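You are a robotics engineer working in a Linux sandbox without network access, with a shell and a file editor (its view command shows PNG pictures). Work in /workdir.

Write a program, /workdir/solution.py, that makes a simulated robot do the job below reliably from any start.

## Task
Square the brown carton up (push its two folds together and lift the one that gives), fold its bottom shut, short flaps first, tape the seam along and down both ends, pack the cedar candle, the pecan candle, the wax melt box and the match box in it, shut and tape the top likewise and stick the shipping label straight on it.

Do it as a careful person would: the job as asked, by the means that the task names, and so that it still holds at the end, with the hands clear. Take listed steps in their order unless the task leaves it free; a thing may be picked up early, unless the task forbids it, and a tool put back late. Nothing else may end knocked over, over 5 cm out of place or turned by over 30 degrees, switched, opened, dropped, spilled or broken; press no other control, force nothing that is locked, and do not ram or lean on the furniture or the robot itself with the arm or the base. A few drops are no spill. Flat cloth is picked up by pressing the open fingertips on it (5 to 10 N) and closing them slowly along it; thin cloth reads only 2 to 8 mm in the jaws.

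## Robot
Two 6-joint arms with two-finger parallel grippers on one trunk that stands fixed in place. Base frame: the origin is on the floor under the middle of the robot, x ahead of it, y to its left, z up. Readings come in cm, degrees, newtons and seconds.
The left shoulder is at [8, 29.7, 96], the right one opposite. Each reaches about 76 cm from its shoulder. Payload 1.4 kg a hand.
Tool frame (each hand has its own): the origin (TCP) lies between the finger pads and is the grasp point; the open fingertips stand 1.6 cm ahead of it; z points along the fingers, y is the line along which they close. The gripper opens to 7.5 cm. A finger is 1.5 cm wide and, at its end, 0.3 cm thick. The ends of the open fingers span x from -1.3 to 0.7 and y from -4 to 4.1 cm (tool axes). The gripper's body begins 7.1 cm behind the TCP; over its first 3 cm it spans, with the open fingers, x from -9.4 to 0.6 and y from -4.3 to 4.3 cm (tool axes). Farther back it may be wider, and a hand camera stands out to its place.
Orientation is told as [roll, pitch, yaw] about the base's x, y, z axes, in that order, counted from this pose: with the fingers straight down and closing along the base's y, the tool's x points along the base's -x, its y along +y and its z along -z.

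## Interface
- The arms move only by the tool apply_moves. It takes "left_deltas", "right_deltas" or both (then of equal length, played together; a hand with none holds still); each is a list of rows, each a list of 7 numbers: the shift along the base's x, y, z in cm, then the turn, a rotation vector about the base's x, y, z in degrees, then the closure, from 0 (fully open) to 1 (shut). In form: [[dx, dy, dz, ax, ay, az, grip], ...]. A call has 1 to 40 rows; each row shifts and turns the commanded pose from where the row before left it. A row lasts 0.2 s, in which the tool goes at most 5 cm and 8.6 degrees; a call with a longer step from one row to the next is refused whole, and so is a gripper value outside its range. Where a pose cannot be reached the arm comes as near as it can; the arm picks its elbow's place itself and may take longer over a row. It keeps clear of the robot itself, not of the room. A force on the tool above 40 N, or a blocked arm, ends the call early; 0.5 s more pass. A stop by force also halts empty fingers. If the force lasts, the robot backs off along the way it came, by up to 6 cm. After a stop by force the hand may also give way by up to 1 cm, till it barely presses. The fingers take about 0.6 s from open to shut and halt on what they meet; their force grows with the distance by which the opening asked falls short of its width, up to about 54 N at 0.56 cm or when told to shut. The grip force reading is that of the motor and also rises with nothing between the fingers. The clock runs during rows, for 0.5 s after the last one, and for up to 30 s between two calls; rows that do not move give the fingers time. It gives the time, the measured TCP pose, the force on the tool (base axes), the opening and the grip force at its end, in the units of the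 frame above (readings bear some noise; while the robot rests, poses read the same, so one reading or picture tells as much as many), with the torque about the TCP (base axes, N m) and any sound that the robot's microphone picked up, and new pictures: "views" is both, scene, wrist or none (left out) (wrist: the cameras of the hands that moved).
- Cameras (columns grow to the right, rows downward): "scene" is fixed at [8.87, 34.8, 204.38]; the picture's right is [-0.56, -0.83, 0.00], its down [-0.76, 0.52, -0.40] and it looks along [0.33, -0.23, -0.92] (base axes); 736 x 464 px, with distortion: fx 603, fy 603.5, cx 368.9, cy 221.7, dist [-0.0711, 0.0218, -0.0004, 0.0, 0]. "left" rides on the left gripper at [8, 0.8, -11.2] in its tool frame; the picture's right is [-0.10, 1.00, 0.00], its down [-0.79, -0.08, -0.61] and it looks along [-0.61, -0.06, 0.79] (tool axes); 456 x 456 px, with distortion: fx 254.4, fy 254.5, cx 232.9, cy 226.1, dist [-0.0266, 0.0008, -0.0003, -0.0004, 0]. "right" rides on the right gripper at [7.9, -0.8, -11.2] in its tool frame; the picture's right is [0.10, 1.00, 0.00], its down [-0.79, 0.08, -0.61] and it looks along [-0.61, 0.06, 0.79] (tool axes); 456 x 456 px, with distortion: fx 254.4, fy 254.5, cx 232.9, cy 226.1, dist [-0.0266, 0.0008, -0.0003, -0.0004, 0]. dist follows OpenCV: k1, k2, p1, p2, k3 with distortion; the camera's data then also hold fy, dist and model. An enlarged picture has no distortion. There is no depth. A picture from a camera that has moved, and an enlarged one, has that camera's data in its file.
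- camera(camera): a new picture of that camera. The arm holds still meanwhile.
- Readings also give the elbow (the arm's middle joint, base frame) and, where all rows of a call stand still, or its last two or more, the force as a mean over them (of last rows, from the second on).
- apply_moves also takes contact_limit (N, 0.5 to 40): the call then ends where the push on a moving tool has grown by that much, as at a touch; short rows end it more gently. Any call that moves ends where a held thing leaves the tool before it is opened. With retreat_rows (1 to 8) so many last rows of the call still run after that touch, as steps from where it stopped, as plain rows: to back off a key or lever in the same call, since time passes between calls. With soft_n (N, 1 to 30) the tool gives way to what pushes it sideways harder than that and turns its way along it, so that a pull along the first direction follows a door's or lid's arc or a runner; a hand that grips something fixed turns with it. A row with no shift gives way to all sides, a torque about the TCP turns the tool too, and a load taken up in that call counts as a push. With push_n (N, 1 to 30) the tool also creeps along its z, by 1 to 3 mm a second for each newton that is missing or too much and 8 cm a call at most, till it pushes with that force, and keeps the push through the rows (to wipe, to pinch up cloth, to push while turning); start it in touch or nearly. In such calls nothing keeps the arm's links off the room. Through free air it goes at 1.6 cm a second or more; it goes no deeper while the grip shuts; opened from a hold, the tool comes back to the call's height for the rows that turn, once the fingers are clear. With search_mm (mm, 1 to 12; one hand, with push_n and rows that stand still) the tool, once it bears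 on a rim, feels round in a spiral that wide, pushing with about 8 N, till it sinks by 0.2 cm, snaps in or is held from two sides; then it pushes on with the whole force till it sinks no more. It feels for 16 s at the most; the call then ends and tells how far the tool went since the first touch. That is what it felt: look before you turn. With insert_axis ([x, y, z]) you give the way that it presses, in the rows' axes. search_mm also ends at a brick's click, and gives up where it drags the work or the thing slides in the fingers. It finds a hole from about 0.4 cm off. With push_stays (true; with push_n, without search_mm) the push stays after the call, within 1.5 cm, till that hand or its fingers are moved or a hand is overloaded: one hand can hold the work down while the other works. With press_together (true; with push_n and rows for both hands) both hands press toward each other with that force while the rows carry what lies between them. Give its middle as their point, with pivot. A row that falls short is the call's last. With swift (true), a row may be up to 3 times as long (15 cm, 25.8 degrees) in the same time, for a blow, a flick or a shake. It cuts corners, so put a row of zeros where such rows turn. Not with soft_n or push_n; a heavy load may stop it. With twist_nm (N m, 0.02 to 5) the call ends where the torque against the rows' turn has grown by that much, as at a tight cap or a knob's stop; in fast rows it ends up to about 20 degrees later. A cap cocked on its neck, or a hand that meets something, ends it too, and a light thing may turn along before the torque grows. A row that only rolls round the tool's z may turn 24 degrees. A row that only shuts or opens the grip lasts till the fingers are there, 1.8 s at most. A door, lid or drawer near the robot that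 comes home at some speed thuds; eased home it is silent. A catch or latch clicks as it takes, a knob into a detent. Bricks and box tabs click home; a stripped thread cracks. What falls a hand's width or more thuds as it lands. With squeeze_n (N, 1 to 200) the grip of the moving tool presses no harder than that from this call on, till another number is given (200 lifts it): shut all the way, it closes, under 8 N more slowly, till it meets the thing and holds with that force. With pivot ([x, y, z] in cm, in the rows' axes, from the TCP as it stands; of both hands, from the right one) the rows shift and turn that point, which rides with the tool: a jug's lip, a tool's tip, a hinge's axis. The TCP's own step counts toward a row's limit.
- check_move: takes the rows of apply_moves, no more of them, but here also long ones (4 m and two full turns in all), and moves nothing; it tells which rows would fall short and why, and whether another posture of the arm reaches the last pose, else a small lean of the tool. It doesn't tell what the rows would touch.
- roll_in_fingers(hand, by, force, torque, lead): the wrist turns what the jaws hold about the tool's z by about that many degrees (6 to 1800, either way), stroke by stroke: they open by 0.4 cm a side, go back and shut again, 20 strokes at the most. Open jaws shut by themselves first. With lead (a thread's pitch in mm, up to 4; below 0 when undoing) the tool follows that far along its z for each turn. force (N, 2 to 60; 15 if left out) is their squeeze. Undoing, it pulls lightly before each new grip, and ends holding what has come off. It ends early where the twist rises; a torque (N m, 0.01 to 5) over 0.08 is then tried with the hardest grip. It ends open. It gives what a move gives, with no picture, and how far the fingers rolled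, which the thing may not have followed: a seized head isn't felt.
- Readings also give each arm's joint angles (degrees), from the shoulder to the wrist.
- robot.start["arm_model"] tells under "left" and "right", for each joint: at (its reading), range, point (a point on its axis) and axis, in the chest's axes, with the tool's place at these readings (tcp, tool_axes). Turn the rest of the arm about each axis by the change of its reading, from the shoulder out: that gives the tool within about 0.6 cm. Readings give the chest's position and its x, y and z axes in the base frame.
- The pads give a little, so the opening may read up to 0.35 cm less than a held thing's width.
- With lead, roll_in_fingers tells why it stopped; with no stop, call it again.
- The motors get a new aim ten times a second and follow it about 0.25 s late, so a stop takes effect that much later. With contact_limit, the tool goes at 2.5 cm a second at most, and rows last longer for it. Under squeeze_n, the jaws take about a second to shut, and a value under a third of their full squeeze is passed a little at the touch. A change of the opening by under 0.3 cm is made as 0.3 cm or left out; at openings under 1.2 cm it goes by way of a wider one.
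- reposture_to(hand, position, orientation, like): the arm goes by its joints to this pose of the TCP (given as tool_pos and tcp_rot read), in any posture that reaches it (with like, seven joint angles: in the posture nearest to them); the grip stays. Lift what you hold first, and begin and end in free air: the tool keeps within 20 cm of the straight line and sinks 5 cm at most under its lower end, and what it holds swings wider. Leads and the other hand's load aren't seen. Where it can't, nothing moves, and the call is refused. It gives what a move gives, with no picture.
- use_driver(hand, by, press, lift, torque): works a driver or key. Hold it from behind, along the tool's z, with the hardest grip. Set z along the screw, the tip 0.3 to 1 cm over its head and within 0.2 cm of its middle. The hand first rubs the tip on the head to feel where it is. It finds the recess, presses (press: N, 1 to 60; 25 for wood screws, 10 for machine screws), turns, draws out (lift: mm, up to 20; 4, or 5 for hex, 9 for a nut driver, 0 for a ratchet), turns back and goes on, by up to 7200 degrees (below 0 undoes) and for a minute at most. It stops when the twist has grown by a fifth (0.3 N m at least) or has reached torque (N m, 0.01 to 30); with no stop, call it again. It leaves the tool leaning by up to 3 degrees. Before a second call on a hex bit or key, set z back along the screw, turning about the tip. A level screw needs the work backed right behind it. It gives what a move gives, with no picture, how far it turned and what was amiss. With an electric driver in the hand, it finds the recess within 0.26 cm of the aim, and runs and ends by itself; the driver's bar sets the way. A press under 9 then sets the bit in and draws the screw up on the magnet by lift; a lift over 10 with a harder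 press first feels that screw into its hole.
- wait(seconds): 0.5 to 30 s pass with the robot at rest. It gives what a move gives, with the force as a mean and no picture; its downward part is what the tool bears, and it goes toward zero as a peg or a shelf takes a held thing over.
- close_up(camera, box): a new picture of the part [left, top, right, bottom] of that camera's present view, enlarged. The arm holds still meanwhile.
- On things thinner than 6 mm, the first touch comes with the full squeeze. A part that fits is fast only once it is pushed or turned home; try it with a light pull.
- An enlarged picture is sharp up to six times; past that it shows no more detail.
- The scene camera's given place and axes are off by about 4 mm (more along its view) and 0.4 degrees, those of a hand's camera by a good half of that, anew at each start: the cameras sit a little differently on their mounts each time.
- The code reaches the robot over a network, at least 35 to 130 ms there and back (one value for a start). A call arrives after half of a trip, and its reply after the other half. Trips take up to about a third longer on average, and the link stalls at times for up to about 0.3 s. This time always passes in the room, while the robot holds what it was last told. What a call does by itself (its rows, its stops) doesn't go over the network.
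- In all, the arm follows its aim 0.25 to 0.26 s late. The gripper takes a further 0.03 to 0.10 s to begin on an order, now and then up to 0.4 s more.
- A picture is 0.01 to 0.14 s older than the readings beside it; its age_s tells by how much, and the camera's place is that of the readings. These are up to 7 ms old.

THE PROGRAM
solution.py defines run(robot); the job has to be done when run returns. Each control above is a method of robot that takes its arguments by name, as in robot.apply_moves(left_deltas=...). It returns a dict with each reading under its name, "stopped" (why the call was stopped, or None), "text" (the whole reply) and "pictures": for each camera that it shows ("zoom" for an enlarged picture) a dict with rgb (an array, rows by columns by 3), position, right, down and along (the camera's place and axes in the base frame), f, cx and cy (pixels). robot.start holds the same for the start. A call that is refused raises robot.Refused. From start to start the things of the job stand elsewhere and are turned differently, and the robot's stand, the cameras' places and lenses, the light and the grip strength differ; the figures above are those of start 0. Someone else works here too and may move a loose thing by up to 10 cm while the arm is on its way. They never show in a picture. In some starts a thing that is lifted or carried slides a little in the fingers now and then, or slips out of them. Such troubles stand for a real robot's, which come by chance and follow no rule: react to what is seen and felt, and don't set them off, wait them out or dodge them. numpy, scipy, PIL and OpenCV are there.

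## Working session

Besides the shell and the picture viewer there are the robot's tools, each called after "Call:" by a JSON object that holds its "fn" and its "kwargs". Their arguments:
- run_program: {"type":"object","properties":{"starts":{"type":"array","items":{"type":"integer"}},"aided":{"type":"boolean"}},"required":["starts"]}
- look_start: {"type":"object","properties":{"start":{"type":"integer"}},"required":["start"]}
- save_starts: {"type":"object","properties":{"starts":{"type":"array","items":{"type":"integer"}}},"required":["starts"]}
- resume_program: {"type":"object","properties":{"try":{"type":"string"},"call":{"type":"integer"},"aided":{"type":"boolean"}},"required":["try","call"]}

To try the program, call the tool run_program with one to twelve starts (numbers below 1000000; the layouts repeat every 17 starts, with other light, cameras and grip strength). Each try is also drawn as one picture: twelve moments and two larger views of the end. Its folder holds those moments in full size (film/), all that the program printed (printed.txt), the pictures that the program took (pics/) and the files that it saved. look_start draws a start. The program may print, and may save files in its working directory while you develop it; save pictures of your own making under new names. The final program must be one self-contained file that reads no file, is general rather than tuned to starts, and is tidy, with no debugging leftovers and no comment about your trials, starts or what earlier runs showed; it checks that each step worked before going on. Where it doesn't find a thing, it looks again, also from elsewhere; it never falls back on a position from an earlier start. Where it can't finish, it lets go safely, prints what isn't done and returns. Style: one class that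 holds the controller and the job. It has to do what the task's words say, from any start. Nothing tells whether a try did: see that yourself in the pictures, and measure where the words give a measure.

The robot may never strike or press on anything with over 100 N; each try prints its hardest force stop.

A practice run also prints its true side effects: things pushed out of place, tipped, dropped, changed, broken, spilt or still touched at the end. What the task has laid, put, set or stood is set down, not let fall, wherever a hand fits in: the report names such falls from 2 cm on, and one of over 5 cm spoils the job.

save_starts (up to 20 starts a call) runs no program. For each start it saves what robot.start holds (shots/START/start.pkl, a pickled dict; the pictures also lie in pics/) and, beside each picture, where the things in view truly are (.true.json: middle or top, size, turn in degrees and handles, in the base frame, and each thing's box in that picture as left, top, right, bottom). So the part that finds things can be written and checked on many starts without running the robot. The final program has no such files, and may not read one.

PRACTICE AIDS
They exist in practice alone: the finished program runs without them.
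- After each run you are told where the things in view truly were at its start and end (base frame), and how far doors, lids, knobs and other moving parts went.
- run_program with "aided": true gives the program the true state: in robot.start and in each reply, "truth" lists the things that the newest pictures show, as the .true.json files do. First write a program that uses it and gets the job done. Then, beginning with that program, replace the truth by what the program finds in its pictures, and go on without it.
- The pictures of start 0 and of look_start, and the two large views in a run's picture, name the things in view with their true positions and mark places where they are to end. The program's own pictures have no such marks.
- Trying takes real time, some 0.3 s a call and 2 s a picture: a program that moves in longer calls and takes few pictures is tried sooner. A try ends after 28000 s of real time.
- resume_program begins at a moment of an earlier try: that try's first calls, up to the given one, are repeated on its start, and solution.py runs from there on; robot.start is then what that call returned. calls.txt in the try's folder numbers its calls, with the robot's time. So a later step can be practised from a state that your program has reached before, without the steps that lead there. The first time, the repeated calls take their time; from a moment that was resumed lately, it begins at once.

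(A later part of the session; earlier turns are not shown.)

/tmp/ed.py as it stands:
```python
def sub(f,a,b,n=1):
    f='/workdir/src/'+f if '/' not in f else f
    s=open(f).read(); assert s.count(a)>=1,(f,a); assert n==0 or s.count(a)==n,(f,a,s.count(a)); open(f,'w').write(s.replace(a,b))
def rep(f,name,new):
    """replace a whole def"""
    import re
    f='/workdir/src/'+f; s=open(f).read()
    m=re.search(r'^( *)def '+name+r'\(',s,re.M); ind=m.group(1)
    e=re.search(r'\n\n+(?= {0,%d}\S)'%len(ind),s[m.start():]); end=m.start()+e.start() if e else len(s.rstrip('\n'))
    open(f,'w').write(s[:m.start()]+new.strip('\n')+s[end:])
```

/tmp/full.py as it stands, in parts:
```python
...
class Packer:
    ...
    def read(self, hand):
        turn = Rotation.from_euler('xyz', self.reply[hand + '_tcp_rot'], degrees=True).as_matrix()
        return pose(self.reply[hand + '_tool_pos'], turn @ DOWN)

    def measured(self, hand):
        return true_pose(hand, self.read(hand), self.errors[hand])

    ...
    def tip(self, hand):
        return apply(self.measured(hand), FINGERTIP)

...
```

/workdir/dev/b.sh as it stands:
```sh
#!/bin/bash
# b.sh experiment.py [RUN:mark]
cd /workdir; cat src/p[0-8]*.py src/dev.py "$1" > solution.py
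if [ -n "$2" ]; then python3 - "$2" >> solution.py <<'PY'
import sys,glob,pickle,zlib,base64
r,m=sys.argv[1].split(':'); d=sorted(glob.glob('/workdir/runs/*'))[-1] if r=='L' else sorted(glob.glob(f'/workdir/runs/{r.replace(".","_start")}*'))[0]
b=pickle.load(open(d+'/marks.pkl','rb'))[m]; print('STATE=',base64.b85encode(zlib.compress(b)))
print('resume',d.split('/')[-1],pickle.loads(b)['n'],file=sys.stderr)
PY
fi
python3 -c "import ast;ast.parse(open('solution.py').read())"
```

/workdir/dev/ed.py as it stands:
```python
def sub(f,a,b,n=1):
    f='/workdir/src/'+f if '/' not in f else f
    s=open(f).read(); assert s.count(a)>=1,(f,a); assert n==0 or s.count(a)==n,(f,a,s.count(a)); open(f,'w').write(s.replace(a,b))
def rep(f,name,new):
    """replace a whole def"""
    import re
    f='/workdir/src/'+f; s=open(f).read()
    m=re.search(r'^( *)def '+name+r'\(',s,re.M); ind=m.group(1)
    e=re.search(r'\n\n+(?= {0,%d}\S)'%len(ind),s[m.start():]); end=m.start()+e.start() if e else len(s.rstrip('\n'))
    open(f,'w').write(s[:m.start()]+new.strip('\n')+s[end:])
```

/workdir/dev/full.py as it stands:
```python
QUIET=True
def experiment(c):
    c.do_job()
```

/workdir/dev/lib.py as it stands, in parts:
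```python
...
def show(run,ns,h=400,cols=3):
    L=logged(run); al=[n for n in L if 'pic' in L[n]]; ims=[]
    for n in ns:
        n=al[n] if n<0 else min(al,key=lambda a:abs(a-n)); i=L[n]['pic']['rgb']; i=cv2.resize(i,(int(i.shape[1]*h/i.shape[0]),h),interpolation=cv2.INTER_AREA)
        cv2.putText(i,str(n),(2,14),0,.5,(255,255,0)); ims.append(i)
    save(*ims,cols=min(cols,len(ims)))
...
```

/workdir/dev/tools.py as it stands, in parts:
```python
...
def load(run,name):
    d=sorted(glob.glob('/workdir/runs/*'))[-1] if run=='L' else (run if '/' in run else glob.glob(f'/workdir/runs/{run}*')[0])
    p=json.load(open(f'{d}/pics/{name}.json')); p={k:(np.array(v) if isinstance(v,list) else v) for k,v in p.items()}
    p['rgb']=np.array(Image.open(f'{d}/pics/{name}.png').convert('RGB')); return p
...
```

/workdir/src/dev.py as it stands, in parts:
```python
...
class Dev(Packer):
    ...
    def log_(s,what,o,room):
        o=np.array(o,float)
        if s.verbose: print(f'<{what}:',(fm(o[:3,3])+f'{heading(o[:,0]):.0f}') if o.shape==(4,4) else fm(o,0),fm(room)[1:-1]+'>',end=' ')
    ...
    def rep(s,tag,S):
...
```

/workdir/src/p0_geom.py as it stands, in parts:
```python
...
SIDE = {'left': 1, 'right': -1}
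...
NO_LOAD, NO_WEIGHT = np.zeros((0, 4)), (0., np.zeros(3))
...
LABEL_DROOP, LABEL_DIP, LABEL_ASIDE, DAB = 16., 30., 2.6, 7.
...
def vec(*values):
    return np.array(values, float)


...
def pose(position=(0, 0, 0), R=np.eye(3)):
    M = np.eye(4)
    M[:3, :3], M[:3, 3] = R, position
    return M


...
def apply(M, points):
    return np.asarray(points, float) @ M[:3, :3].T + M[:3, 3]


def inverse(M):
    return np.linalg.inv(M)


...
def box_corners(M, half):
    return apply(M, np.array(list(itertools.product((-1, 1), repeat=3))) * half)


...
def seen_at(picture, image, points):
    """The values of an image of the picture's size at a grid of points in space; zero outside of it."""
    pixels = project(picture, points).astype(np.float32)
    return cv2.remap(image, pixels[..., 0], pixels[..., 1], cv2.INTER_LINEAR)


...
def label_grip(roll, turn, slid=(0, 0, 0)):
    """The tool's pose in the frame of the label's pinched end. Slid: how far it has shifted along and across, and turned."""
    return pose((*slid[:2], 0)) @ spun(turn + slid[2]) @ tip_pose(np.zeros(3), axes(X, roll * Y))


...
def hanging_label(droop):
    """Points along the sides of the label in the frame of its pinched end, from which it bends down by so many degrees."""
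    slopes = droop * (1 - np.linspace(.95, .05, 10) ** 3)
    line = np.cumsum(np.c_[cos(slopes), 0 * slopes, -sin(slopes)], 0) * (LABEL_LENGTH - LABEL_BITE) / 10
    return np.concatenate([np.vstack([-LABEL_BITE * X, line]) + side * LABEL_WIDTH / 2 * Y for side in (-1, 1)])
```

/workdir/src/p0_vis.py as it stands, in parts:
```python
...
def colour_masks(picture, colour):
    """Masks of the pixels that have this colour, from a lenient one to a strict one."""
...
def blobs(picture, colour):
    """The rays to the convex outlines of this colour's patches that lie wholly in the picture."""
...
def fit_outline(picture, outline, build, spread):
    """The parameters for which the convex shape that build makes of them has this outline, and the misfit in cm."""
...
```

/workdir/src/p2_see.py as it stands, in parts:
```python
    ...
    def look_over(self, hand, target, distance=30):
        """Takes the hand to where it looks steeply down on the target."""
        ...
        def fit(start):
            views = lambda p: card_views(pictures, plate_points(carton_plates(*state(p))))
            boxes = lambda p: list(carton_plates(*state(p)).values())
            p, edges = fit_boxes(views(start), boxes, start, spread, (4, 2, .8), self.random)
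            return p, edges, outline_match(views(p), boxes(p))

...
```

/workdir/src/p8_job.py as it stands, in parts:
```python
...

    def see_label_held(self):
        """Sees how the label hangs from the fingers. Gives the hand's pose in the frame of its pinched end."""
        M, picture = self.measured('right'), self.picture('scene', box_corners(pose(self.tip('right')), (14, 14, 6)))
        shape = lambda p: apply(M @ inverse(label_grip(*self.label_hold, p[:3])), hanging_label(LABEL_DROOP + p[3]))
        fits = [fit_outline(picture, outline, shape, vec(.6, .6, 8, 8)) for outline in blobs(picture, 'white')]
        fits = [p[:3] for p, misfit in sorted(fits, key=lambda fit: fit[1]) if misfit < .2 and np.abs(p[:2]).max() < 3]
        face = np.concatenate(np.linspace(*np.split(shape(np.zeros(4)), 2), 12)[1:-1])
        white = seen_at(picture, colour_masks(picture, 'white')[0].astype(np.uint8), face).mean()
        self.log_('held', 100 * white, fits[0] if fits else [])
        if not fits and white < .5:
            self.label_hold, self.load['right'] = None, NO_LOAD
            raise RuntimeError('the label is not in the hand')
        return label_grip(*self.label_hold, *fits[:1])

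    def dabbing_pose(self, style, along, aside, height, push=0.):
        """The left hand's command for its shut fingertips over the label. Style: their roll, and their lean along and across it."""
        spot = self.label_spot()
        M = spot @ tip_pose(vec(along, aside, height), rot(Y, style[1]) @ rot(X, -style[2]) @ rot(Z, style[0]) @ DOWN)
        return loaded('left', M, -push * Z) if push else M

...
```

View /workdir/dev/o.png

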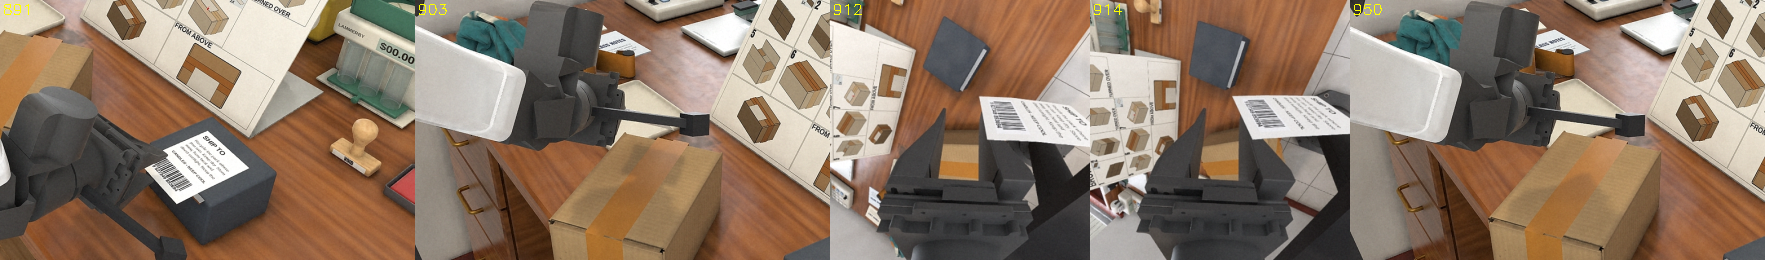

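```bash
cd /workdir && sed -n 24,41p src/p2_see.py; cat > /tmp/e.py <<'EOF'
exec(open('/workdir/dev/ed.py').read())
rep('p8_job.py','see_label_held','''
    def see_label_held(self):
        """Sees how the label hangs from the fingers. Gives the hand's pose in the frame of its pinched end."""
        M = self.measured('right')
        shape = lambda p: apply(M @ inverse(label_grip(*self.label_hold, p[:3])), hanging_label(LABEL_DROOP + p[3]))
        face = np.concatenate(np.linspace(*np.split(shape(np.zeros(4)), 2), 12)[1:-1])
        for camera in 'scene', 'left':
            if camera in SIDE:
                self.look_over(camera, face.mean(0), 24)
            picture = self.picture(camera, None if camera in SIDE else box_corners(pose(self.tip('right')), (14, 14, 6)))
            fits = [fit_outline(picture, outline, shape, vec(.6, .6, 8, 8)) for outline in blobs(picture, 'white')]
            fits = [p[:3] for p, misfit in sorted(fits, key=lambda fit: fit[1]) if misfit < .2 and np.abs(p[:2]).max() < 3]
            white = seen_at(picture, colour_masks(picture, 'white')[0].astype(np.uint8), face).mean()
            self.log_('held', 100 * white, fits[0] if fits else [])
            if fits or white > .5:
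                return label_grip(*self.label_hold, *fits[:1])
        self.label_hold, self.load['right'] = None, NO_LOAD
        raise RuntimeError('the label is not in the hand')
''')
EOF
python3 /tmp/e.py; grep -n "see_label_held" src/dev.py; cat dev/dall.sh
```

```text
    def lookouts(self, hand, target, distance, steep=.65):
        """Poses with room from which the hand's camera has the target in the free part of its picture."""
        turns = self.random.uniform((-50, -65, -110), (50, 5, 110), (400, 3))
        R = Rotation.from_euler('XY', turns[:, :2], degrees=True).as_matrix() @ DOWN @ [spun(a)[:3, :3] for a in turns[:, 2]]
        poses = np.array([pose(target - r @ (CAMERA + distance * SIGHT), r) for r in R if r[2] @ SIGHT < -steep])
        q, margin = self.joints(hand, poses)
        free = (margin > 10) & (self.clearances(hand, q).min(-1) > FREE_AIR)
        return poses[free], q[free]

    def look_over(self, hand, target, distance=30):
        """Takes the hand to where it looks steeply down on the target."""
        for farther in (0, 6, 12):
            poses, q = self.lookouts(hand, target, distance + farther)
            if len(poses):
                way = np.abs(q - solve_joints(hand, self.aim[hand])[0]).max(1)
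                return self.travel(hand, poses[np.argmin(poses[:, 2, :3] @ SIGHT + way / 600)])
        raise RuntimeError(f'the {hand} hand has no room to look')

139:    def see_label_held(s): return label_grip(*s.label_hold)
#!/bin/bash
cp /workdir/solution.py /tmp/full.py
export OMP_NUM_THREADS=1 OPENBLAS_NUM_THREADS=1 SOL=/tmp/full.py
echo ${@:-$(seq 0 16)} | tr ' ' '\n' | xargs -P2 -I{} sh -c 'python3 /workdir/dev/dry.py {} -v > /tmp/d{}.txt 2>&1'
```

```bash
cd /workdir && dev/b.sh dev/full.py && time dev/dall.sh 1 2 9 14; for i in 1 2 9 14; do grep -ac "Could not" /tmp/d$i.txt; grep -a "STOP" /tmp/d$i.txt | cut -c1-150 | head -5; tail -1 /tmp/d$i.txt | cut -c1-250; done
```

```text
0
8:l:table=-1.4 r:table=-1.3 l:item pecan candle=0.2 r:feeder=-0.2 l:tray=0.4 | 9:r:table=-1.0 r:feeder=0.1 | 10:r:table=-0.8 r:feeder=0.3 | 11:r:table=-0.5 | 12:l:table=-1.4 l:item pecan candle=0.1 l:tray=0.4 l:carton front=-0.5 l:carton left=-0.5 | 
0
5:l:carton left=-0.5 l:carton left 1=-0.3 r:carton back=-0.5 r:carton right=-0.5 l:carton front=-0.5 l:carton front 1=-0.1 r:carton right 1=0.4 l:table=-2.2 r:table=-1.6 | 6:l:table=-2.9 l:carton front=-0.3 l:carton left=-0.8 l:carton left 1=0.4 r:ta
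0
8:l:table=-1.4 r:table=-1.3 r:feeder=0.1 r:carton back=0.5 r:feeder label=-0.2 r:carton right=0.5 l:item wax melt box=0.5 | 9:r:table=-1.0 r:feeder=0.1 r:feeder label=0.1 r:carton back=0.5 r:carton right=0.5 | 10:r:table=-0.8 r:feeder=0.2 r:feeder la
0
5:l:carton left=-0.5 l:carton left 1=-0.3 r:carton back=-0.5 r:carton right=-0.4 l:carton front=-0.5 l:carton front 1=0.4 l:table=-1.3 r:table=-0.9 | 6:l:table=-1.9 l:carton front=-0.5 l:carton left=-0.3 r:table=-1.3 r:carton back=-0.5 r:carton right
real	2m50.898s
user	5m19.047s
sys	0m14.181s
```

Call:
{"fn": "run_program", "kwargs": {"starts": [189,199,200,201,202,203,205,213], "aided": true}}

```text
start 189: the program ran to its end; ended at 1630 s after 764 calls; force stops 0; side effects: none; picture: runs/100_start189/film.png
truly, at the start (base frame, cm): brown carton middle [52.1, 3.2, 76.2], turned -102.0 degrees; cedar candle middle [63.1, 30.2, 78.3], turned -89.0 degrees; brown carton inside top [47.7, 4.1, 83.6], turned -102.0 degrees; pecan candle middle [55.4, 21.1, 78.3], turned -89.0 degrees; wax melt box middle [63.4, 21.2, 77.8], turned -89.0 degrees; match box middle [55.1, 30.2, 77.5], turned -89.0 degrees; shipping label middle [54.4, -29.1, 83.5], turned -95.0 degrees; brown carton back bottom flap middle [40.6, -9.3, 77.1], turned to 0.0 degrees (shut 90.0, open 0.0); brown carton right bottom flap middle [40.3, -12.5, 76.4], turned to -0.0 degrees (shut 90.0, open 0.0); brown carton left bottom flap middle [44.5, 8.0, 76.8], turned to 0.0 degrees (shut 90.0, open 0.0); brown carton front bottom flap middle [43.5, 4.9, 76.2], turned to 0.0 degrees (shut 90.0, open 0.0); brown carton back wall middle [49.2, -11.0, 77.1], turned to 178.0 degrees (shut 90.0, open 0.0); brown carton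 right wall middle [48.5, -14.3, 76.4], turned to 2.0 degrees (shut 90.0, open 0.0); brown carton left wall middle [52.7, 6.3, 76.8], turned to 2.0 degrees (shut 90.0, open 0.0); order tray middle [59.1, 25.7, 76.6], turned -89.0 degrees; brown carton back top flap middle [57.7, -12.8, 77.1], turned to 0.0 degrees (shut 90.0, open 0.0)
truly, at the end (base frame, cm): brown carton middle [49.2, -6.9, 81.2], turned -149.0 degrees; pecan candle middle [43.9, -3.1, 78.5], turned -160.0 degrees; shipping label middle [43.6, 1.0, 86.5], turned -58.0 degrees; red tape gun middle [53.3, 44.5, 78.9], turned 1.0 degrees; brown carton back wall middle [41.2, 5.6, 81.2], turned to 91.3 degrees (shut 90.0, open 0.0); teal t-shirt middle [49.1, 63.9, 79.1], its own corners (two of the hem, then the upper outer ends) [[45.9, 62.8, 76.9], [48.5, 62.1, 76.1], [54.9, 55.3, 76.1], [46.4, 73.9, 76.2]], the middle of its top edge [53.5, 65.6, 76.2], 21% lying open; brown carton back top flap middle [43.2, 2.4, 86.3], turned to 90.3 degrees (shut 90.0, open 0.0); order tray middle [59.3, 25.6, 76.6], turned -89.0 degrees; brown carton left top flap middle [51.2, 2.9, 85.9], turned to 89.9 degrees (shut 90.0, open 0.0)
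truly, parts that move: brown carton back bottom flap turns from 90 (shut) to 0 (open) degrees: 0 at the start, 0 to 90.4 on the way, 90 at the end; brown carton right bottom flap turns from 90 (shut) to 0 (open) degrees: -0 at the start, -1 to 172 on the way, 89.7 at the end; brown carton left bottom flap turns from 90 (shut) to 0 (open) degrees: 0 at the start, -0.4 to 170.2 on the way, 89.7 at the end; brown carton front bottom flap turns from 90 (shut) to 0 (open) degrees: 0 at the start, 0 to 90.4 on the way, 90 at the end; brown carton back wall turns from 90 (shut) to 0 (open) degrees: 178 at the start, 45 to 178 on the way, 91.3 at the end; brown carton right wall turns from 90 (shut) to 0 (open) degrees: 2 at the start, 2 to 135 on the way, 88.7 at the end; brown carton left wall turns from 90 (shut) to 0 (open) degrees: 2 at the start, 2 to 135 on the way, 88.7 at the end; brown carton back top flap turns from 90 (shut) to 0 (open) degrees: 0 at the start, -0.7 to 90.5 on the way, 90.3 at the end
s1=31/59 s2=40/75 s3=80/157 s4=186/399 s5=306/650 s6=399/806 s7=451/916 s8=489/990 s9=511/1037 s10=606/1253 s11=692/1450 s12=707/1483 s13=740/1542 s14=764/1630 real 2030

start 199: the program ran to its end; ended at 1596 s after 765 calls; force stops 0; side effects: none; picture: runs/100_start199/film.png
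truly, at the start (base frame, cm): brown carton middle [43.2, 10.8, 76.2], turned -79.0 degrees; cedar candle middle [50.2, 31.3, 78.3], turned 163.0 degrees; brown carton inside top [38.8, 10.0, 83.6], turned -79.0 degrees; pecan candle middle [43.7, 41.4, 78.3], turned 163.0 degrees; wax melt box middle [41.5, 33.7, 77.8], turned 163.0 degrees; match box middle [52.5, 39.0, 77.5], turned 163.0 degrees; shipping label middle [47.6, -23.4, 83.5], turned -68.0 degrees; brown carton back bottom flap middle [37.3, -5.0, 77.1], turned to 0.0 degrees (shut 90.0, open 0.0); brown carton front bottom flap middle [34.6, 9.2, 76.2], turned to 0.0 degrees (shut 90.0, open 0.0); brown carton left bottom flap middle [34.4, 12.5, 76.8], turned to 0.0 degrees (shut 90.0, open 0.0); brown carton back wall middle [45.9, -3.4, 77.1], turned to 178.0 degrees (shut 90.0, open 0.0); brown carton left wall middle [42.6, 14.0, 76.8], turned to 2.0 degrees (shut 90.0, open 0.0); order tray middle [47.0, 36.5, 76.6], turned 163.0 degrees; brown carton back top flap middle [54.5, -1.7, 77.1], turned to 0.0 degrees (shut 90.0, open 0.0); brown carton left top flap middle [50.8, 15.6, 76.8], turned to 0.0 degrees (shut 90.0, open 0.0); brown carton front top flap middle [51.8, 12.5, 76.2], turned to 0.0 degrees (shut 90.0, open 0.0)
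truly, at the end (base frame, cm): brown carton middle [47.6, -7.8, 81.2], turned -146.0 degrees; shipping label middle [42.0, 0.2, 86.5], turned -55.0 degrees; order tray middle [47.0, 36.4, 76.6], turned 163.0 degrees; label feeder middle [50.0, -22.5, 79.7], turned -68.0 degrees; brown carton right wall middle [34.5, -7.5, 81.2], turned to 89.3 degrees (shut 90.0, open 0.0); brown carton right top flap middle [37.6, -5.5, 85.9], turned to 89.9 degrees (shut 90.0, open 0.0); brown carton back wall middle [39.3, 4.5, 81.2], turned to 90.7 degrees (shut 90.0, open 0.0); red tape gun middle [53.3, 55.6, 79.0], turned -2.0 degrees; brown carton front top flap middle [45.6, -4.7, 86.3], turned to 90.2 degrees (shut 90.0, open 0.0); brown carton back top flap middle [41.3, 1.5, 86.3], turned to 90.2 degrees (shut 90.0, open 0.0); brown carton right bottom flap middle [37.6, -5.5, 76.5], turned to 89.7 degrees (shut 90.0, open 0.0); brown carton left top flap middle [49.3, 2.2, 85.9], turned to 89.9 degrees (shut 90.0, open 0.0)
truly, parts that move: brown carton back bottom flap turns from 90 (shut) to 0 (open) degrees: 0 at the start, -1.2 to 90.4 on the way, 90 at the end; brown carton front bottom flap turns from 90 (shut) to 0 (open) degrees: 0 at the start, 0 to 90.4 on the way, 90 at the end; brown carton left bottom flap turns from 90 (shut) to 0 (open) degrees: 0 at the start, -0.7 to 156.2 on the way, 89.7 at the end; brown carton back wall turns from 90 (shut) to 0 (open) degrees: 178 at the start, 45 to 178 on the way, 90.7 at the end; brown carton left wall turns from 90 (shut) to 0 (open) degrees: 2 at the start, 2 to 135 on the way, 89.3 at the end; brown carton back top flap turns from 90 (shut) to 0 (open) degrees: 0 at the start, -0.7 to 90.4 on the way,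 90.2 at the end; brown carton left top flap turns from 90 (shut) to 0 (open) degrees: 0 at the start, -0.6 to 161.6 on the way, 89.9 at the end; brown carton front top flap turns from 90 (shut) to 0 (open) degrees: 0 at the start, -5.4 to 90.4 on the way, 90.2 at the end
s1=31/58 s2=40/73 s3=82/159 s4=191/399 s5=293/613 s6=382/783 s7=444/890 s8=488/968 s9=510/1013 s10=607/1228 s11=699/1433 #711:arm can't take that pose from  s12=715/1464 s13=741/1511 s14=765/1595 real 2253

start 200: the program ran to its end; ended at 1641 s after 809 calls; force stops 0; side effects: none; picture: runs/100_start200/film.png
truly, at the start (base frame, cm): brown carton middle [38.5, 8.9, 76.2], turned -81.0 degrees; cedar candle middle [49.5, 41.8, 78.3], turned -82.0 degrees; brown carton inside top [34.1, 8.2, 83.6], turned -81.0 degrees; pecan candle middle [43.0, 31.8, 78.3], turned -82.0 degrees; wax melt box middle [51.0, 32.9, 77.8], turned -82.0 degrees; match box middle [41.6, 40.8, 77.5], turned -82.0 degrees; shipping label middle [44.9, -26.5, 83.5], turned -75.0 degrees; label feeder middle [47.4, -25.9, 79.7], turned -75.0 degrees; brown carton right bottom flap middle [33.0, -10.0, 76.4], turned to -0.0 degrees (shut 90.0, open 0.0); red tape gun middle [44.7, 55.5, 78.9], turned -1.0 degrees; brown carton back bottom flap middle [32.1, -6.8, 77.1], turned to 0.0 degrees (shut 90.0, open 0.0); teal t-shirt middle [39.1, 73.9, 79.1], its own corners (two of the hem, then the upper outer ends) [[35.9, 72.8, 76.9], [38.5, 72.1, 76.1], [44.9, 65.3, 76.1], [36.4, 83.9, 76.2]], the middle of its top edge [43.5, 75.6, 76.2], 21% lying open; brown carton right wall middle [41.3, -8.7, 76.4], turned to 2.0 degrees (shut 90.0, open 0.0); blunt pencil middle [52.5, -60.1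, 76.4], turned -91.0 degrees; blunt pencil middle [54.7, -60.1, 76.4], turned -90.0 degrees; brown carton back wall middle [40.8, -5.5, 77.1], turned to 178.0 degrees (shut 90.0, open 0.0)
truly, at the end (base frame, cm): brown carton middle [49.1, -6.9, 81.2], turned -154.0 degrees; cedar candle middle [49.9, -3.3, 78.5], turned 0.0 degrees; brown carton inside top [45.7, -0.2, 76.8], turned -154.0 degrees; pecan candle middle [44.5, -2.1, 78.5], turned 55.0 degrees; wax melt box middle [41.7, 3.2, 78.0], turned -153.0 degrees; match box middle [50.1, 3.5, 78.7], turned 173.0 degrees; shipping label middle [44.9, -26.5, 83.5], turned -75.0 degrees; red tape gun middle [30.0, 58.1, 78.9], turned -22.0 degrees; order tray middle [46.2, 36.8, 76.6], turned -82.0 degrees; brown carton back top flap middle [42.4, 6.4, 90.0], turned to -0.0 degrees (shut 90.0, open 0.0); brown carton back wall middle [42.4, 6.4, 81.3], turned to 90.1 degrees (shut 90.0, open 0.0); label feeder middle [47.4, -25.9, 79.7], turned -75.0 degrees; teal t-shirt middle [39.1, 73.9, 79.1], its own corners (two of the hem, then the upper outer ends) [[35.9, 72.8, 76.9], [38.5, 72.1, 76.1], [44.9, 65.3, 76.1], [36.4, 83.9, 76.2]], the middle of its top edge [43.5, 75.6, 76.2], 21% lying open; blunt pencil middle [52.5, -60.1, 76.4], turned -91.0 degrees; brown carton right top flap middle [36.1, -5.0, 89.6], turned to -1.3 degrees (shut 90.0, open 0.0); brown carton left top flap middle [52.1, 2.9, 86.5], turned to 81.1 degrees (shut 90.0, open 0.0)
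truly, parts that move: brown carton right bottom flap turns from 90 (shut) to 0 (open) degrees: -0 at the start, -0 to 162.7 on the way, 89.7 at the end; brown carton back bottom flap turns from 90 (shut) to 0 (open) degrees: 0 at the start, -0.9 to 90.4 on the way, 89.9 at the end; brown carton right wall turns from 90 (shut) to 0 (open) degrees: 2 at the start, 2 to 135 on the way, 89.9 at the end; brown carton back wall turns from 90 (shut) to 0 (open) degrees: 178 at the start, 45 to 178 on the way, 90.1 at the end; brown carton left bottom flap turns from 90 (shut) to 0 (open) degrees: 0 at the start, 0 to 172 on the way, 89.7 at the end; brown carton left wall turns from 90 (shut) to 0 (open) degrees: 2 at the start, 2 to 135 on the way, 89.9 at the end; brown carton front bottom flap turns from 90 (shut) to 0 (open) degrees: 0 at the start, 0 to 90.4 on the way, 89.9 at the end; brown carton left top flap turns from 90 (shut) to 0 (open) degrees: 0 at the start, -0.5 to 134.4 on the way, 81.1 at the end
s1=31/54 s2=40/68 s3=73/134 s4=183/377 #207:held thing left the tool; the  [#207 Run the tape gun slipped out of the fingers] [#356 Run the tape does not lie on the seam] s5=445/919 s6=551/1102 s7=606/1203 s8=647/1282 s9=669/1328 [#747 Run the left flap does not stay folded] [#809 Run the left flap does not stay folded] real 2009

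start 201: the program ran to its end; ended at 1845 s after 865 calls; force stops 0; side effects: none; picture: runs/100_start201/film.png
truly, at the start (base frame, cm): brown carton middle [37.9, 0.7, 76.2], turned -86.0 degrees; cedar candle middle [30.2, 20.3, 78.3], turned 82.0 degrees; brown carton inside top [33.5, 0.4, 83.6], turned -86.0 degrees; pecan candle middle [39.2, 28.1, 78.3], turned 82.0 degrees; wax melt box middle [31.3, 29.2, 77.8], turned 82.0 degrees; match box middle [38.1, 19.1, 77.5], turned 82.0 degrees; shipping label middle [34.1, -33.3, 83.5], turned -94.0 degrees; label feeder middle [36.7, -33.5, 79.7], turned -94.0 degrees; order tray middle [34.8, 24.2, 76.6], turned 82.0 degrees; brown carton left bottom flap middle [29.4, 3.4, 76.8], turned to 0.0 degrees (shut 90.0, open 0.0); brown carton left wall middle [37.7, 3.9, 76.8], turned to 2.0 degrees (shut 90.0, open 0.0); red tape gun middle [38.8, 43.7, 78.9], turned 4.0 degrees; brown carton left top flap middle [46.1, 4.4, 76.8], turned to 0.0 degrees (shut 90.0, open 0.0); brown carton front bottom flap middle [29.2, 0.1, 76.2], turned to 0.0 degrees (shut 90.0, open 0.0); brown carton right bottom flap middle [30.7, -17.6, 76.4], turned to -0.0 degrees (shut 90.0, open 0.0); brown carton front top flap middle [46.7, 1.2, 76.2], turned to 0.0 degrees (shut 90.0, open 0.0)
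truly, at the end (base frame, cm): brown carton middle [43.6, -6.3, 81.2], turned -142.0 degrees; shipping label middle [37.1, 1.0, 86.5], turned -52.0 degrees; label feeder middle [36.7, -33.5, 79.7], turned -94.0 degrees; red tape gun middle [37.5, 43.4, 78.9], turned 5.0 degrees; order tray middle [34.8, 24.2, 76.6], turned 82.0 degrees; teal t-shirt middle [34.1, 63.9, 79.1], its own corners (two of the hem, then the upper outer ends) [[30.9, 62.8, 76.9], [33.5, 62.1, 76.1], [39.9, 55.3, 76.1], [31.4, 73.9, 76.2]], the middle of its top edge [38.5, 65.6, 76.2], 21% lying open; brown carton right wall middle [30.6, -7.1, 81.2], turned to 89.6 degrees (shut 90.0, open 0.0); brown carton right top flap middle [33.5, -4.8, 85.9], turned to 90.3 degrees (shut 90.0, open 0.0); brown carton back wall middle [34.4, 5.3, 81.2], turned to 90.4 degrees (shut 90.0, open 0.0); brown carton back top flap middle [36.7, 2.4, 86.3], turned to 90.3 degrees (shut 90.0, open 0.0); brown carton front top flap middle [41.3, -3.4, 86.3], turned to 90.3 degrees (shut 90.0, open 0.0); brown carton left top flap middle [44.5, 3.8, 85.9], turned to 90.1 degrees (shut 90.0, open 0.0); brown carton right bottom flap middle [33.5, -4.8, 76.5], turned to 89.7 degrees (shut 90.0, open 0.0); folded booklet middle [56.0, 53.0, 76.1], turned 5.0 degrees; brown carton left wall middle [47.4, 6.1, 81.2], turned to 89.6 degrees (shut 90.0, open 0.0); rubber stamp middle [65.0, -37.0, 79.9], turned -90.0 degrees
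truly, parts that move: brown carton left bottom flap turns from 90 (shut) to 0 (open) degrees: 0 at the start, -0.5 to 172 on the way, 89.7 at the end; brown carton left wall turns from 90 (shut) to 0 (open) degrees: 2 at the start, 2 to 135 on the way, 89.6 at the end; brown carton left top flap turns from 90 (shut) to 0 (open) degrees: 0 at the start, -2 to 161.6 on the way, 90.1 at the end; brown carton front bottom flap turns from 90 (shut) to 0 (open) degrees: 0 at the start, 0 to 90.7 on the way, 90 at the end; brown carton right bottom flap turns from 90 (shut) to 0 (open) degrees: -0 at the start, -0 to 172 on the way, 89.7 at the end; brown carton front top flap turns from 90 (shut) to 0 (open) degrees: 0 at the start, -1.5 to 90.6 on the way, 90.3 at the end; brown carton back bottom flap turns from 90 (shut) to 0 (open) degrees: 0 at the start, -0.9 to 90.7 on the way, 90 at the end; brown carton back wall turns from 90 (shut) to 0 (open) degrees: 178 at the start, 45 to 178 on the way, 90.4 at the end
s1=31/54 s2=40/68 s3=83/156 s4=189/397 [#330 Run the tape does not lie on the seam] s5=423/912 s6=500/1060 s7=538/1136 s8=583/1220 s9=605/1267 s10=681/1436 s11=774/1642 #780:arm would meet the robot's bod s12=808/1698 s13=840/1756 s14=865/1844 real 2412

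start 202: the program ran to its end; ended at 1596 s after 791 calls; force stops 0; side effects: none; picture: runs/100_start202/film.png
truly, at the start (base frame, cm): brown carton middle [42.7, 1.0, 76.2], turned -66.0 degrees; cedar candle middle [41.2, 21.8, 78.3], turned 88.0 degrees; brown carton inside top [38.6, -0.8, 83.6], turned -66.0 degrees; pecan candle middle [49.2, 30.6, 78.3], turned 88.0 degrees; wax melt box middle [41.2, 30.8, 77.8], turned 88.0 degrees; match box middle [49.2, 21.5, 77.5], turned 88.0 degrees; shipping label middle [46.9, -34.2, 83.5], turned -81.0 degrees; label feeder middle [49.4, -33.8, 79.7], turned -81.0 degrees; teal t-shirt middle [44.1, 63.9, 79.1], its own corners (two of the hem, then the upper outer ends) [[40.9, 62.8, 76.9], [43.5, 62.1, 76.1], [49.9, 55.3, 76.1], [41.4, 73.9, 76.2]], the middle of its top edge [48.5, 65.6, 76.2], 21% lying open; brown carton right bottom flap middle [42.2, -18.6, 76.4], turned to -0.0 degrees (shut 90.0, open 0.0); red tape gun middle [51.3, 44.6, 78.9], turned 2.0 degrees; brown carton back bottom flap middle [40.5, -15.8, 77.1], turned to 0.0 degrees (shut 90.0, open 0.0); order tray middle [45.3, 26.2, 76.6], turned 88.0 degrees; brown carton back wall middle [48.5, -12.3, 77.1], turned to 178.0 degrees (shut 90.0, open 0.0); blunt pencil middle [57.5, -70.1, 76.4], turned -91.0 degrees
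truly, at the end (base frame, cm): brown carton middle [47.9, -8.5, 81.2], turned -145.0 degrees; shipping label middle [42.1, -0.5, 86.5], turned -53.0 degrees; label feeder middle [49.5, -33.8, 79.7], turned -81.0 degrees; order tray middle [45.3, 26.2, 76.6], turned 88.0 degrees; red tape gun middle [49.9, 44.2, 78.9], turned 3.0 degrees; brown carton right wall middle [34.9, -8.7, 81.2], turned to 90.3 degrees (shut 90.0, open 0.0); brown carton right top flap middle [37.9, -6.5, 85.9], turned to 89.9 degrees (shut 90.0, open 0.0); teal t-shirt middle [44.1, 64.0, 79.0], its own corners (two of the hem, then the upper outer ends) [[40.9, 62.8, 76.9], [43.5, 62.1, 76.1], [50.0, 55.3, 76.1], [41.4, 73.9, 76.2]], the middle of its top edge [48.5, 65.6, 76.2], 21% lying open; brown carton front top flap middle [45.7, -5.5, 86.3], turned to 90.2 degrees (shut 90.0, open 0.0); brown carton back wall middle [39.3, 3.6, 81.2], turned to 89.7 degrees (shut 90.0, open 0.0); brown carton back top flap middle [41.5, 0.6, 86.3], turned to 90.2 degrees (shut 90.0, open 0.0); brown carton left top flap middle [49.3, 1.6, 85.9], turned to 89.9 degrees (shut 90.0, open 0.0)
truly, parts that move: brown carton right bottom flap turns from 90 (shut) to 0 (open) degrees: -0 at the start, -0 to 163.9 on the way, 89.7 at the end; brown carton back bottom flap turns from 90 (shut) to 0 (open) degrees: 0 at the start, -0.7 to 90.3 on the way, 90 at the end; brown carton back wall turns from 90 (shut) to 0 (open) degrees: 178 at the start, 45 to 178 on the way, 89.7 at the end; brown carton left wall turns from 90 (shut) to 0 (open) degrees: 2 at the start, 2 to 135 on the way, 90.3 at the end; brown carton left bottom flap turns from 90 (shut) to 0 (open) degrees: 0 at the start, -0.2 to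 162.5 on the way, 89.7 at the end; brown carton front bottom flap turns from 90 (shut) to 0 (open) degrees: 0 at the start, 0 to 90.4 on the way, 90 at the end; brown carton left top flap turns from 90 (shut) to 0 (open) degrees: 0 at the start, -0.5 to 161.1 on the way, 89.9 at the end; brown carton front top flap turns from 90 (shut) to 0 (open) degrees: 0 at the start, -3.2 to 90.4 on the way, 90.2 at the end
s1=31/60 s2=40/75 s3=94/175 s4=214/425 s5=331/663 s6=424/831 s7=470/914 s8=512/990 s9=537/1037 s10=631/1240 s11=722/1435 s12=737/1464 s13=765/1512 s14=791/1596 real 2103

start 203: the program ran to its end; ended at 1506 s after 747 calls; force stops 0; side effects: none; picture: runs/100_start203/film.png
truly, at the start (base frame, cm): cedar candle middle [57.5, 44.5, 78.3], turned -90.0 degrees; brown carton inside top [42.0, 17.2, 83.6], turned -90.0 degrees; pecan candle middle [49.7, 35.5, 78.3], turned -90.0 degrees; wax melt box middle [57.7, 35.5, 77.8], turned -90.0 degrees; match box middle [49.5, 44.6, 77.5], turned -90.0 degrees; shipping label middle [50.9, -19.5, 83.5], turned -90.0 degrees; brown carton back bottom flap middle [37.7, 2.7, 77.1], turned to 0.0 degrees (shut 90.0, open 0.0); brown carton back wall middle [46.5, 2.7, 77.1], turned to 178.0 degrees (shut 90.0, open 0.0); brown carton front bottom flap middle [37.7, 17.2, 76.2], turned to 0.0 degrees (shut 90.0, open 0.0); brown carton left bottom flap middle [38.1, 20.5, 76.8], turned to 0.0 degrees (shut 90.0, open 0.0); brown carton left wall middle [46.5, 20.5, 76.8], turned to 2.0 degrees (shut 90.0, open 0.0); brown carton back top flap middle [55.3, 2.7, 77.1], turned to 0.0 degrees (shut 90.0, open 0.0); label feeder middle [53.5, -19.5, 79.7], turned -90.0 degrees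; brown carton front top flap middle [55.3, 17.2, 76.2], turned to 0.0 degrees (shut 90.0, open 0.0); brown carton left top flap middle [54.9, 20.5, 76.8], turned to 0.0 degrees (shut 90.0, open 0.0); red tape gun middle [50.0, 58.5, 78.9], turned 0.0 degrees
truly, at the end (base frame, cm): brown carton middle [48.1, -6.2, 81.2], turned -146.0 degrees; shipping label middle [42.5, 2.1, 86.5], turned -56.0 degrees; order tray middle [53.5, 40.0, 76.6], turned -90.0 degrees; brown carton right wall middle [35.0, -5.9, 81.2], turned to 89.6 degrees (shut 90.0, open 0.0); brown carton right top flap middle [38.1, -3.9, 85.9], turned to 89.9 degrees (shut 90.0, open 0.0); label feeder middle [53.5, -19.5, 79.7], turned -90.0 degrees; red tape gun middle [48.6, 58.5, 78.9], turned 1.0 degrees; brown carton back wall middle [39.8, 6.1, 81.2], turned to 90.4 degrees (shut 90.0, open 0.0); brown carton back top flap middle [41.8, 3.1, 86.3], turned to 90.2 degrees (shut 90.0, open 0.0); brown carton front top flap middle [46.0, -3.1, 86.3], turned to 90.2 degrees (shut 90.0, open 0.0); blunt pencil middle [57.5, -55.1, 76.4], turned -91.0 degrees; brown carton left top flap middle [49.8, 3.8, 85.9], turned to 89.9 degrees (shut 90.0, open 0.0)
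truly, parts that move: brown carton back bottom flap turns from 90 (shut) to 0 (open) degrees: 0 at the start, 0 to 90.5 on the way, 90 at the end; brown carton back wall turns from 90 (shut) to 0 (open) degrees: 178 at the start, 45 to 178 on the way, 90.4 at the end; brown carton front bottom flap turns from 90 (shut) to 0 (open) degrees: 0 at the start, -0.1 to 90.5 on the way, 90 at the end; brown carton left bottom flap turns from 90 (shut) to 0 (open) degrees: 0 at the start, -0.6 to 172 on the way, 89.7 at the end; brown carton left wall turns from 90 (shut) to 0 (open) degrees: 2 at the start, 2 to 135 on the way, 89.6 at the end; brown carton back top flap turns from 90 (shut) to 0 (open) degrees: 0 at the start, -0.5 to 90.4 on the way, 90.2 at the end; brown carton front top flap turns from 90 (shut) to 0 (open) degrees: 0 at the start, -1.9 to 90.4 on the way, 90.2 at the end; brown carton left top flap turns from 90 (shut) to 0 (open) degrees: 0 at the start, -1.4 to 161.5 on the way, 89.9 at the end
s1=31/55 s2=40/72 s3=70/135 s4=192/392 s5=292/600 s6=381/755 s7=426/834 s8=469/910 s9=495/958 s10=586/1156 s11=676/1340 s12=691/1369 s13=721/1419 s14=747/1505 real 1926

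start 205: the program ran to its end; ended at 1625 s after 807 calls; force stops 0; side effects: none; picture: runs/100_start205/film.png
truly, at the start (base frame, cm): brown carton middle [36.5, 2.2, 76.2], turned -90.0 degrees; cedar candle middle [47.5, 29.5, 78.3], turned -90.0 degrees; brown carton inside top [32.0, 2.2, 83.6], turned -90.0 degrees; pecan candle middle [39.7, 20.5, 78.3], turned -90.0 degrees; wax melt box middle [47.7, 20.5, 77.8], turned -90.0 degrees; match box middle [39.5, 29.6, 77.5], turned -90.0 degrees; shipping label middle [40.9, -34.5, 83.5], turned -90.0 degrees; brown carton back bottom flap middle [27.7, -12.3, 77.1], turned to 0.0 degrees (shut 90.0, open 0.0); brown carton front bottom flap middle [27.7, 2.2, 76.2], turned to 0.0 degrees (shut 90.0, open 0.0); brown carton back wall middle [36.5, -12.3, 77.1], turned to 178.0 degrees (shut 90.0, open 0.0); brown carton left bottom flap middle [28.1, 5.5, 76.8], turned to 0.0 degrees (shut 90.0, open 0.0); brown carton left wall middle [36.5, 5.5, 76.8], turned to 2.0 degrees (shut 90.0, open 0.0); teal t-shirt middle [34.1, 63.9, 79.1], its own corners (two of the hem, then the upper outer ends) [[30.9, 62.8, 76.9], [33.5, 62.1, 76.1], [39.9, 55.3, 76.1], [31.4, 73.9, 76.2]], the middle of its top edge [38.5, 65.6, 76.2], 21% lying open; brown carton back top flap middle [45.3, -12.3, 77.1], turned to 0.0 degrees (shut 90.0, open 0.0); red tape gun middle [40.0, 43.5, 78.9], turned 0.0 degrees; brown carton front top flap middle [45.3, 2.2, 76.2], turned to 0.0 degrees (shut 90.0, open 0.0)
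truly, at the end (base frame, cm): brown carton middle [47.2, -7.0, 81.2], turned -146.0 degrees; shipping label middle [41.1, 1.0, 86.5], turned -55.0 degrees; red tape gun middle [38.3, 43.0, 78.9], turned 0.0 degrees; label feeder middle [43.5, -34.5, 79.7], turned -90.0 degrees; order tray middle [43.5, 25.0, 76.6], turned -90.0 degrees; teal t-shirt middle [34.1, 63.9, 79.1], its own corners (two of the hem, then the upper outer ends) [[30.9, 62.8, 76.9], [33.5, 62.1, 76.1], [39.9, 55.3, 76.1], [31.4, 73.9, 76.2]], the middle of its top edge [38.5, 65.6, 76.2], 21% lying open; brown carton right wall middle [34.1, -7.0, 81.2], turned to 88.6 degrees (shut 90.0, open 0.0); brown carton right top flap middle [37.1, -4.9, 85.9], turned to 89.9 degrees (shut 90.0, open 0.0); brown carton back wall middle [38.5, 5.1, 81.2], turned to 91.4 degrees (shut 90.0, open 0.0); brown carton back top flap middle [40.6, 2.0, 86.3], turned to 90.2 degrees (shut 90.0, open 0.0); brown carton front top flap middle [45.1, -4.0, 86.3], turned to 90.2 degrees (shut 90.0, open 0.0); folded booklet middle [56.0, 53.0, 76.1], turned 5.0 degrees; brown carton left top flap middle [48.7, 2.9, 85.9], turned to 89.9 degrees (shut 90.0, open 0.0); rubber stamp middle [65.0, -37.0, 79.9], turned -90.0 degrees; brown carton left wall middle [51.7, 5.1, 81.2], turned to 88.6 degrees (shut 90.0, open 0.0)
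truly, parts that move: brown carton back bottom flap turns from 90 (shut) to 0 (open) degrees: 0 at the start, -1 to 90.4 on the way, 90 at the end; brown carton front bottom flap turns from 90 (shut) to 0 (open) degrees: 0 at the start, 0 to 90.4 on the way, 90 at the end; brown carton back wall turns from 90 (shut) to 0 (open) degrees: 178 at the start, 45 to 178 on the way, 91.4 at the end; brown carton left bottom flap turns from 90 (shut) to 0 (open) degrees: 0 at the start, 0 to 170.1 on the way, 89.7 at the end; brown carton left wall turns from 90 (shut) to 0 (open) degrees: 2 at the start, 2 to 135 on the way, 88.6 at the end; brown carton back top flap turns from 90 (shut) to 0 (open) degrees: 0 at the start, -4.9 to 90.4 on the way, 90.2 at the end; brown carton front top flap turns from 90 (shut) to 0 (open) degrees: 0 at the start, -4.6 to 90.4 on the way, 90.2 at the end; brown carton left top flap turns from 90 (shut) to 0 (open) degrees: 0 at the start, 0 to 161.7 on the way, 89.9 at the end
s1=31/57 s2=40/70 s3=70/130 s4=181/366 s5=320/643 s6=396/780 s7=439/856 s8=482/930 s9=505/975 #567:the right forear s10=635/1255 s11=739/1466 s12=755/1495 s13=781/1540 s14=807/1625 real 2121

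start 213: the program ran to its end; ended at 1696 s after 838 calls; force stops 0; side effects: none; picture: runs/100_start213/film.png
truly, at the start (base frame, cm): brown carton middle [36.5, 6.6, 76.2], turned -102.0 degrees; cedar candle middle [45.5, 34.4, 78.3], turned -91.0 degrees; brown carton inside top [32.1, 7.5, 83.6], turned -102.0 degrees; pecan candle middle [37.5, 25.6, 78.3], turned -91.0 degrees; wax melt box middle [45.5, 25.4, 77.8], turned -91.0 degrees; match box middle [37.5, 34.7, 77.5], turned -91.0 degrees; shipping label middle [39.3, -30.5, 83.5], turned -116.0 degrees; brown carton back bottom flap middle [25.0, -5.8, 77.1], turned to 0.0 degrees (shut 90.0, open 0.0); brown carton back wall middle [33.6, -7.6, 77.1], turned to 178.0 degrees (shut 90.0, open 0.0); brown carton front bottom flap middle [27.9, 8.4, 76.2], turned to 0.0 degrees (shut 90.0, open 0.0); brown carton back top flap middle [42.2, -9.3, 77.1], turned to 0.0 degrees (shut 90.0, open 0.0); brown carton left bottom flap middle [29.0, 11.5, 76.8], turned to 0.0 degrees (shut 90.0, open 0.0); brown carton left wall middle [37.2, 9.8, 76.8], turned to 2.0 degrees (shut 90.0, open 0.0); order tray middle [41.4, 30.0, 76.6], turned -91.0 degrees; brown carton front top flap middle [45.1, 4.9, 76.2], turned to 0.0 degrees (shut 90.0, open 0.0); brown carton left top flap middle [45.4, 8.1, 76.8], turned to 0.0 degrees (shut 90.0, open 0.0)
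truly, at the end (base frame, cm): brown carton middle [44.6, -6.0, 81.2], turned -134.0 degrees; shipping label middle [37.3, 0.8, 86.5], turned -43.0 degrees; label feeder middle [41.7, -31.6, 79.7], turned -116.0 degrees; red tape gun middle [39.4, 47.8, 78.9], turned 1.0 degrees; order tray middle [41.4, 30.0, 76.6], turned -91.0 degrees; brown carton right wall middle [31.8, -8.6, 81.2], turned to 89.5 degrees (shut 90.0, open 0.0); brown carton right top flap middle [34.4, -5.9, 85.9], turned to 89.9 degrees (shut 90.0, open 0.0); brown carton back wall middle [33.8, 4.2, 81.2], turned to 90.5 degrees (shut 90.0, open 0.0); brown carton back top flap middle [36.5, 1.7, 86.3], turned to 90.2 degrees (shut 90.0, open 0.0); brown carton front top flap middle [42.0, -3.4, 86.3], turned to 90.2 degrees (shut 90.0, open 0.0); brown carton left top flap middle [44.1, 4.2, 85.9], turned to 89.9 degrees (shut 90.0, open 0.0); brown carton left wall middle [46.6, 6.8, 81.2], turned to 89.5 degrees (shut 90.0, open 0.0); blunt pencil middle [47.5, -65.1, 76.4], turned -91.0 degrees; blunt pencil middle [49.7, -65.1, 76.4], turned -90.0 degrees; folded booklet middle [56.0, 58.0, 76.1], turned 5.0 degrees; rubber stamp middle [65.0, -32.0, 79.9], turned -90.0 degrees
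truly, parts that move: brown carton back bottom flap turns from 90 (shut) to 0 (open) degrees: 0 at the start, -0.5 to 90.4 on the way, 90 at the end; brown carton back wall turns from 90 (shut) to 0 (open) degrees: 178 at the start, 45 to 178 on the way, 90.5 at the end; brown carton front bottom flap turns from 90 (shut) to 0 (open) degrees: 0 at the start, 0 to 90.4 on the way, 90 at the end; brown carton back top flap turns from 90 (shut) to 0 (open) degrees: 0 at the start, -0.4 to 90.4 on the way, 90.2 at the end; brown carton left bottom flap turns from 90 (shut) to 0 (open) degrees: 0 at the start, 0 to 172 on the way, 89.7 at the end; brown carton left wall turns from 90 (shut) to 0 (open) degrees: 2 at the start, 2 to 135 on the way, 89.5 at the end; brown carton front top flap turns from 90 (shut) to 0 (open) degrees: 0 at the start, -2.9 to 90.4 on the way, 90.2 at the end; brown carton left top flap turns from 90 (shut) to 0 (open) degrees: 0 at the start, 0 to 161.3 on the way, 89.9 at the end
s1=31/50 s2=40/65 s3=80/154 s4=197/414 s5=316/658 s6=430/842 s7=466/914 s8=505/984 s9=529/1033 s10=650/1288 #675:held thing left the tool; the  [#675 Run the tape gun slipped out of the fingers] s11=768/1534 s12=783/1562 s13=812/1610 s14=838/1696 real 2152
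```

```bash
cd /workdir && sed -n '/@s9/,$p' runs/100_start200/log.txt | cut -c1-260 | head -40; python3 - <<'EOF'
exec(open('/workdir/dev/lib.py').read())
show('100.200',[669,690,700,715,740,808],260,3)
EOF
```

```text
@s9=669 t1328 <work on the carton: [45.0 -1.0 81.3]36 1.7> <hold: [0.0 0.0 2.0]0 2.0> <pinch: [32 60 60 40 0 0] > #673 saw q0.85/1  err[0.0 0.3 0.0]-0,0 | lb90
<skew: [] 1.9> #684 saw q0.76/1  err[0.1 0.3 0.0]0,2 | K[45.5 -0.9 81.2] x37
<fold left left: [-4 150 5 20 0] 0.6 0.6> #689 saw q0.82/1  err[0.2 0.4 0.1]0,0 | fb90
<flap: [49 -6] 4.8 4.6> #698 saw q0.68/1 lt49 err[0.2 0.4 0.1]-0,1 | lt59
<crease left: [4 7 -25 180] 0.9 -73.2> #702 saw q0.72/1 lt49 err[0.1 0.3 0.1]0,0 | bb90
<flap: [43 -12] 4.9 4.5> #711 saw q0.74/1 lt43 err[0.0 0.3 0.1]0,0 | lt76 K[45.7 -0.7 81.2] x36
<crease left: [4 7 -25 180] 0.9 -74.0> #714 saw q0.72/1 lt43 err[0.1 0.3 0.1]0,0 | bb90 lb90 K[45.6 -0.7 81.2]
<flap: [43 -10] 4.7 4.6> #723 saw q0.67/1 lt43 err[0.0 0.3 0.1]0,0 | lt79 K[45.7 -0.7 81.2] x35
<crease left: [4 7 -25 180] 0.9 -74.5> #726 saw q0.65/1 lt43 err[0.1 0.4 0.1]0,0 | bb90 lb90
<flap: [43 -14] 5.7 5.3> #735 saw q0.75/1 lt43 err[0.0 0.3 0.0]0,0 | lt80 K[45.6 -0.8 81.2] x34
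<crease left: [4 7 -25 180] 0.9 -71.1> #738 saw q0.73/1 lt43 err[0.0 0.3 0.0]0,0 | bb90 lb90
<flap: [43 -13] 4.8 4.6> #747 saw q0.76/1 lt43 err[0.1 0.3 0.1]0,0 | K[45.4 -0.8 81.2] x33

attempt>fold_shut

@e3=747 t1500 Could not fold the top shut: the left flap does not stay folded.
#749 saw q0.76/1 lt43 err[0.1 0.3 0.1]0,0 | 
<work on the carton: [45.0 -1.0 81.3]36 1.7> <crease left: [4 7 -25 180] 0.9 -68.3> #752 saw q0.73/1 lt43 err[0.1 0.3 0.0]0,0 | bb90 lb90 K[45.4 -0.9 81.2]
<flap: [43 -12] 4.7 4.5> #761 saw q0.75/1 lt43 err[0.1 0.3 0.0]0,0 | lt81 K[45.4 -0.8 81.2] x32
<crease left: [4 7 -25 180] 0.9 -67.6> #764 saw q0.73/1 lt43 err[0.1 0.3 0.0]-0,0 | bb90 lb90
<flap: [43 -4] 4.5 4.3> #773 saw q0.77/1 lt43 err[0.2 0.4 0.0]0,0 | K[45.6 -0.5 81.2] x30
<crease left: [4 7 -35 180] 0.8 -70.5> #776 saw q0.71/1 lt43 err[0.2 0.4 0.0]0,0 | bb90 lb90 K[45.7 -0.5 81.2]
<flap: [43 -1] 4.4 4.1> #785 saw q0.77/1 lt43 err[0.1 0.4 0.0]0,1 | K[45.8 -0.3 81.2] x29
<crease left: [4 7 -45 180] 0.7 -69.9> #788 saw q0.75/1 lt43 err[0.2 0.4 0.0]0,1 | bb90 lb90
<flap: [42 -1] 4.5 4.0> #797 saw q0.77/1 lt42 err[0.1 0.4 0.0]0,1 | K[45.9 -0.3 81.2] x27
<crease left: [4 7 -45 180] 0.7 -67.8> #800 saw q0.73/1 lt42 err[0.2 0.4 0.0]0,1 | bb90 lb90 lt81
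<flap: [43 -2] 4.3 4.0> #809 saw q0.76/1 lt43 err[0.1 0.4 0.1]-0,1 | K[45.7 -0.2 81.2]

attempt>fold_shut

@e4=809 t1641 
```

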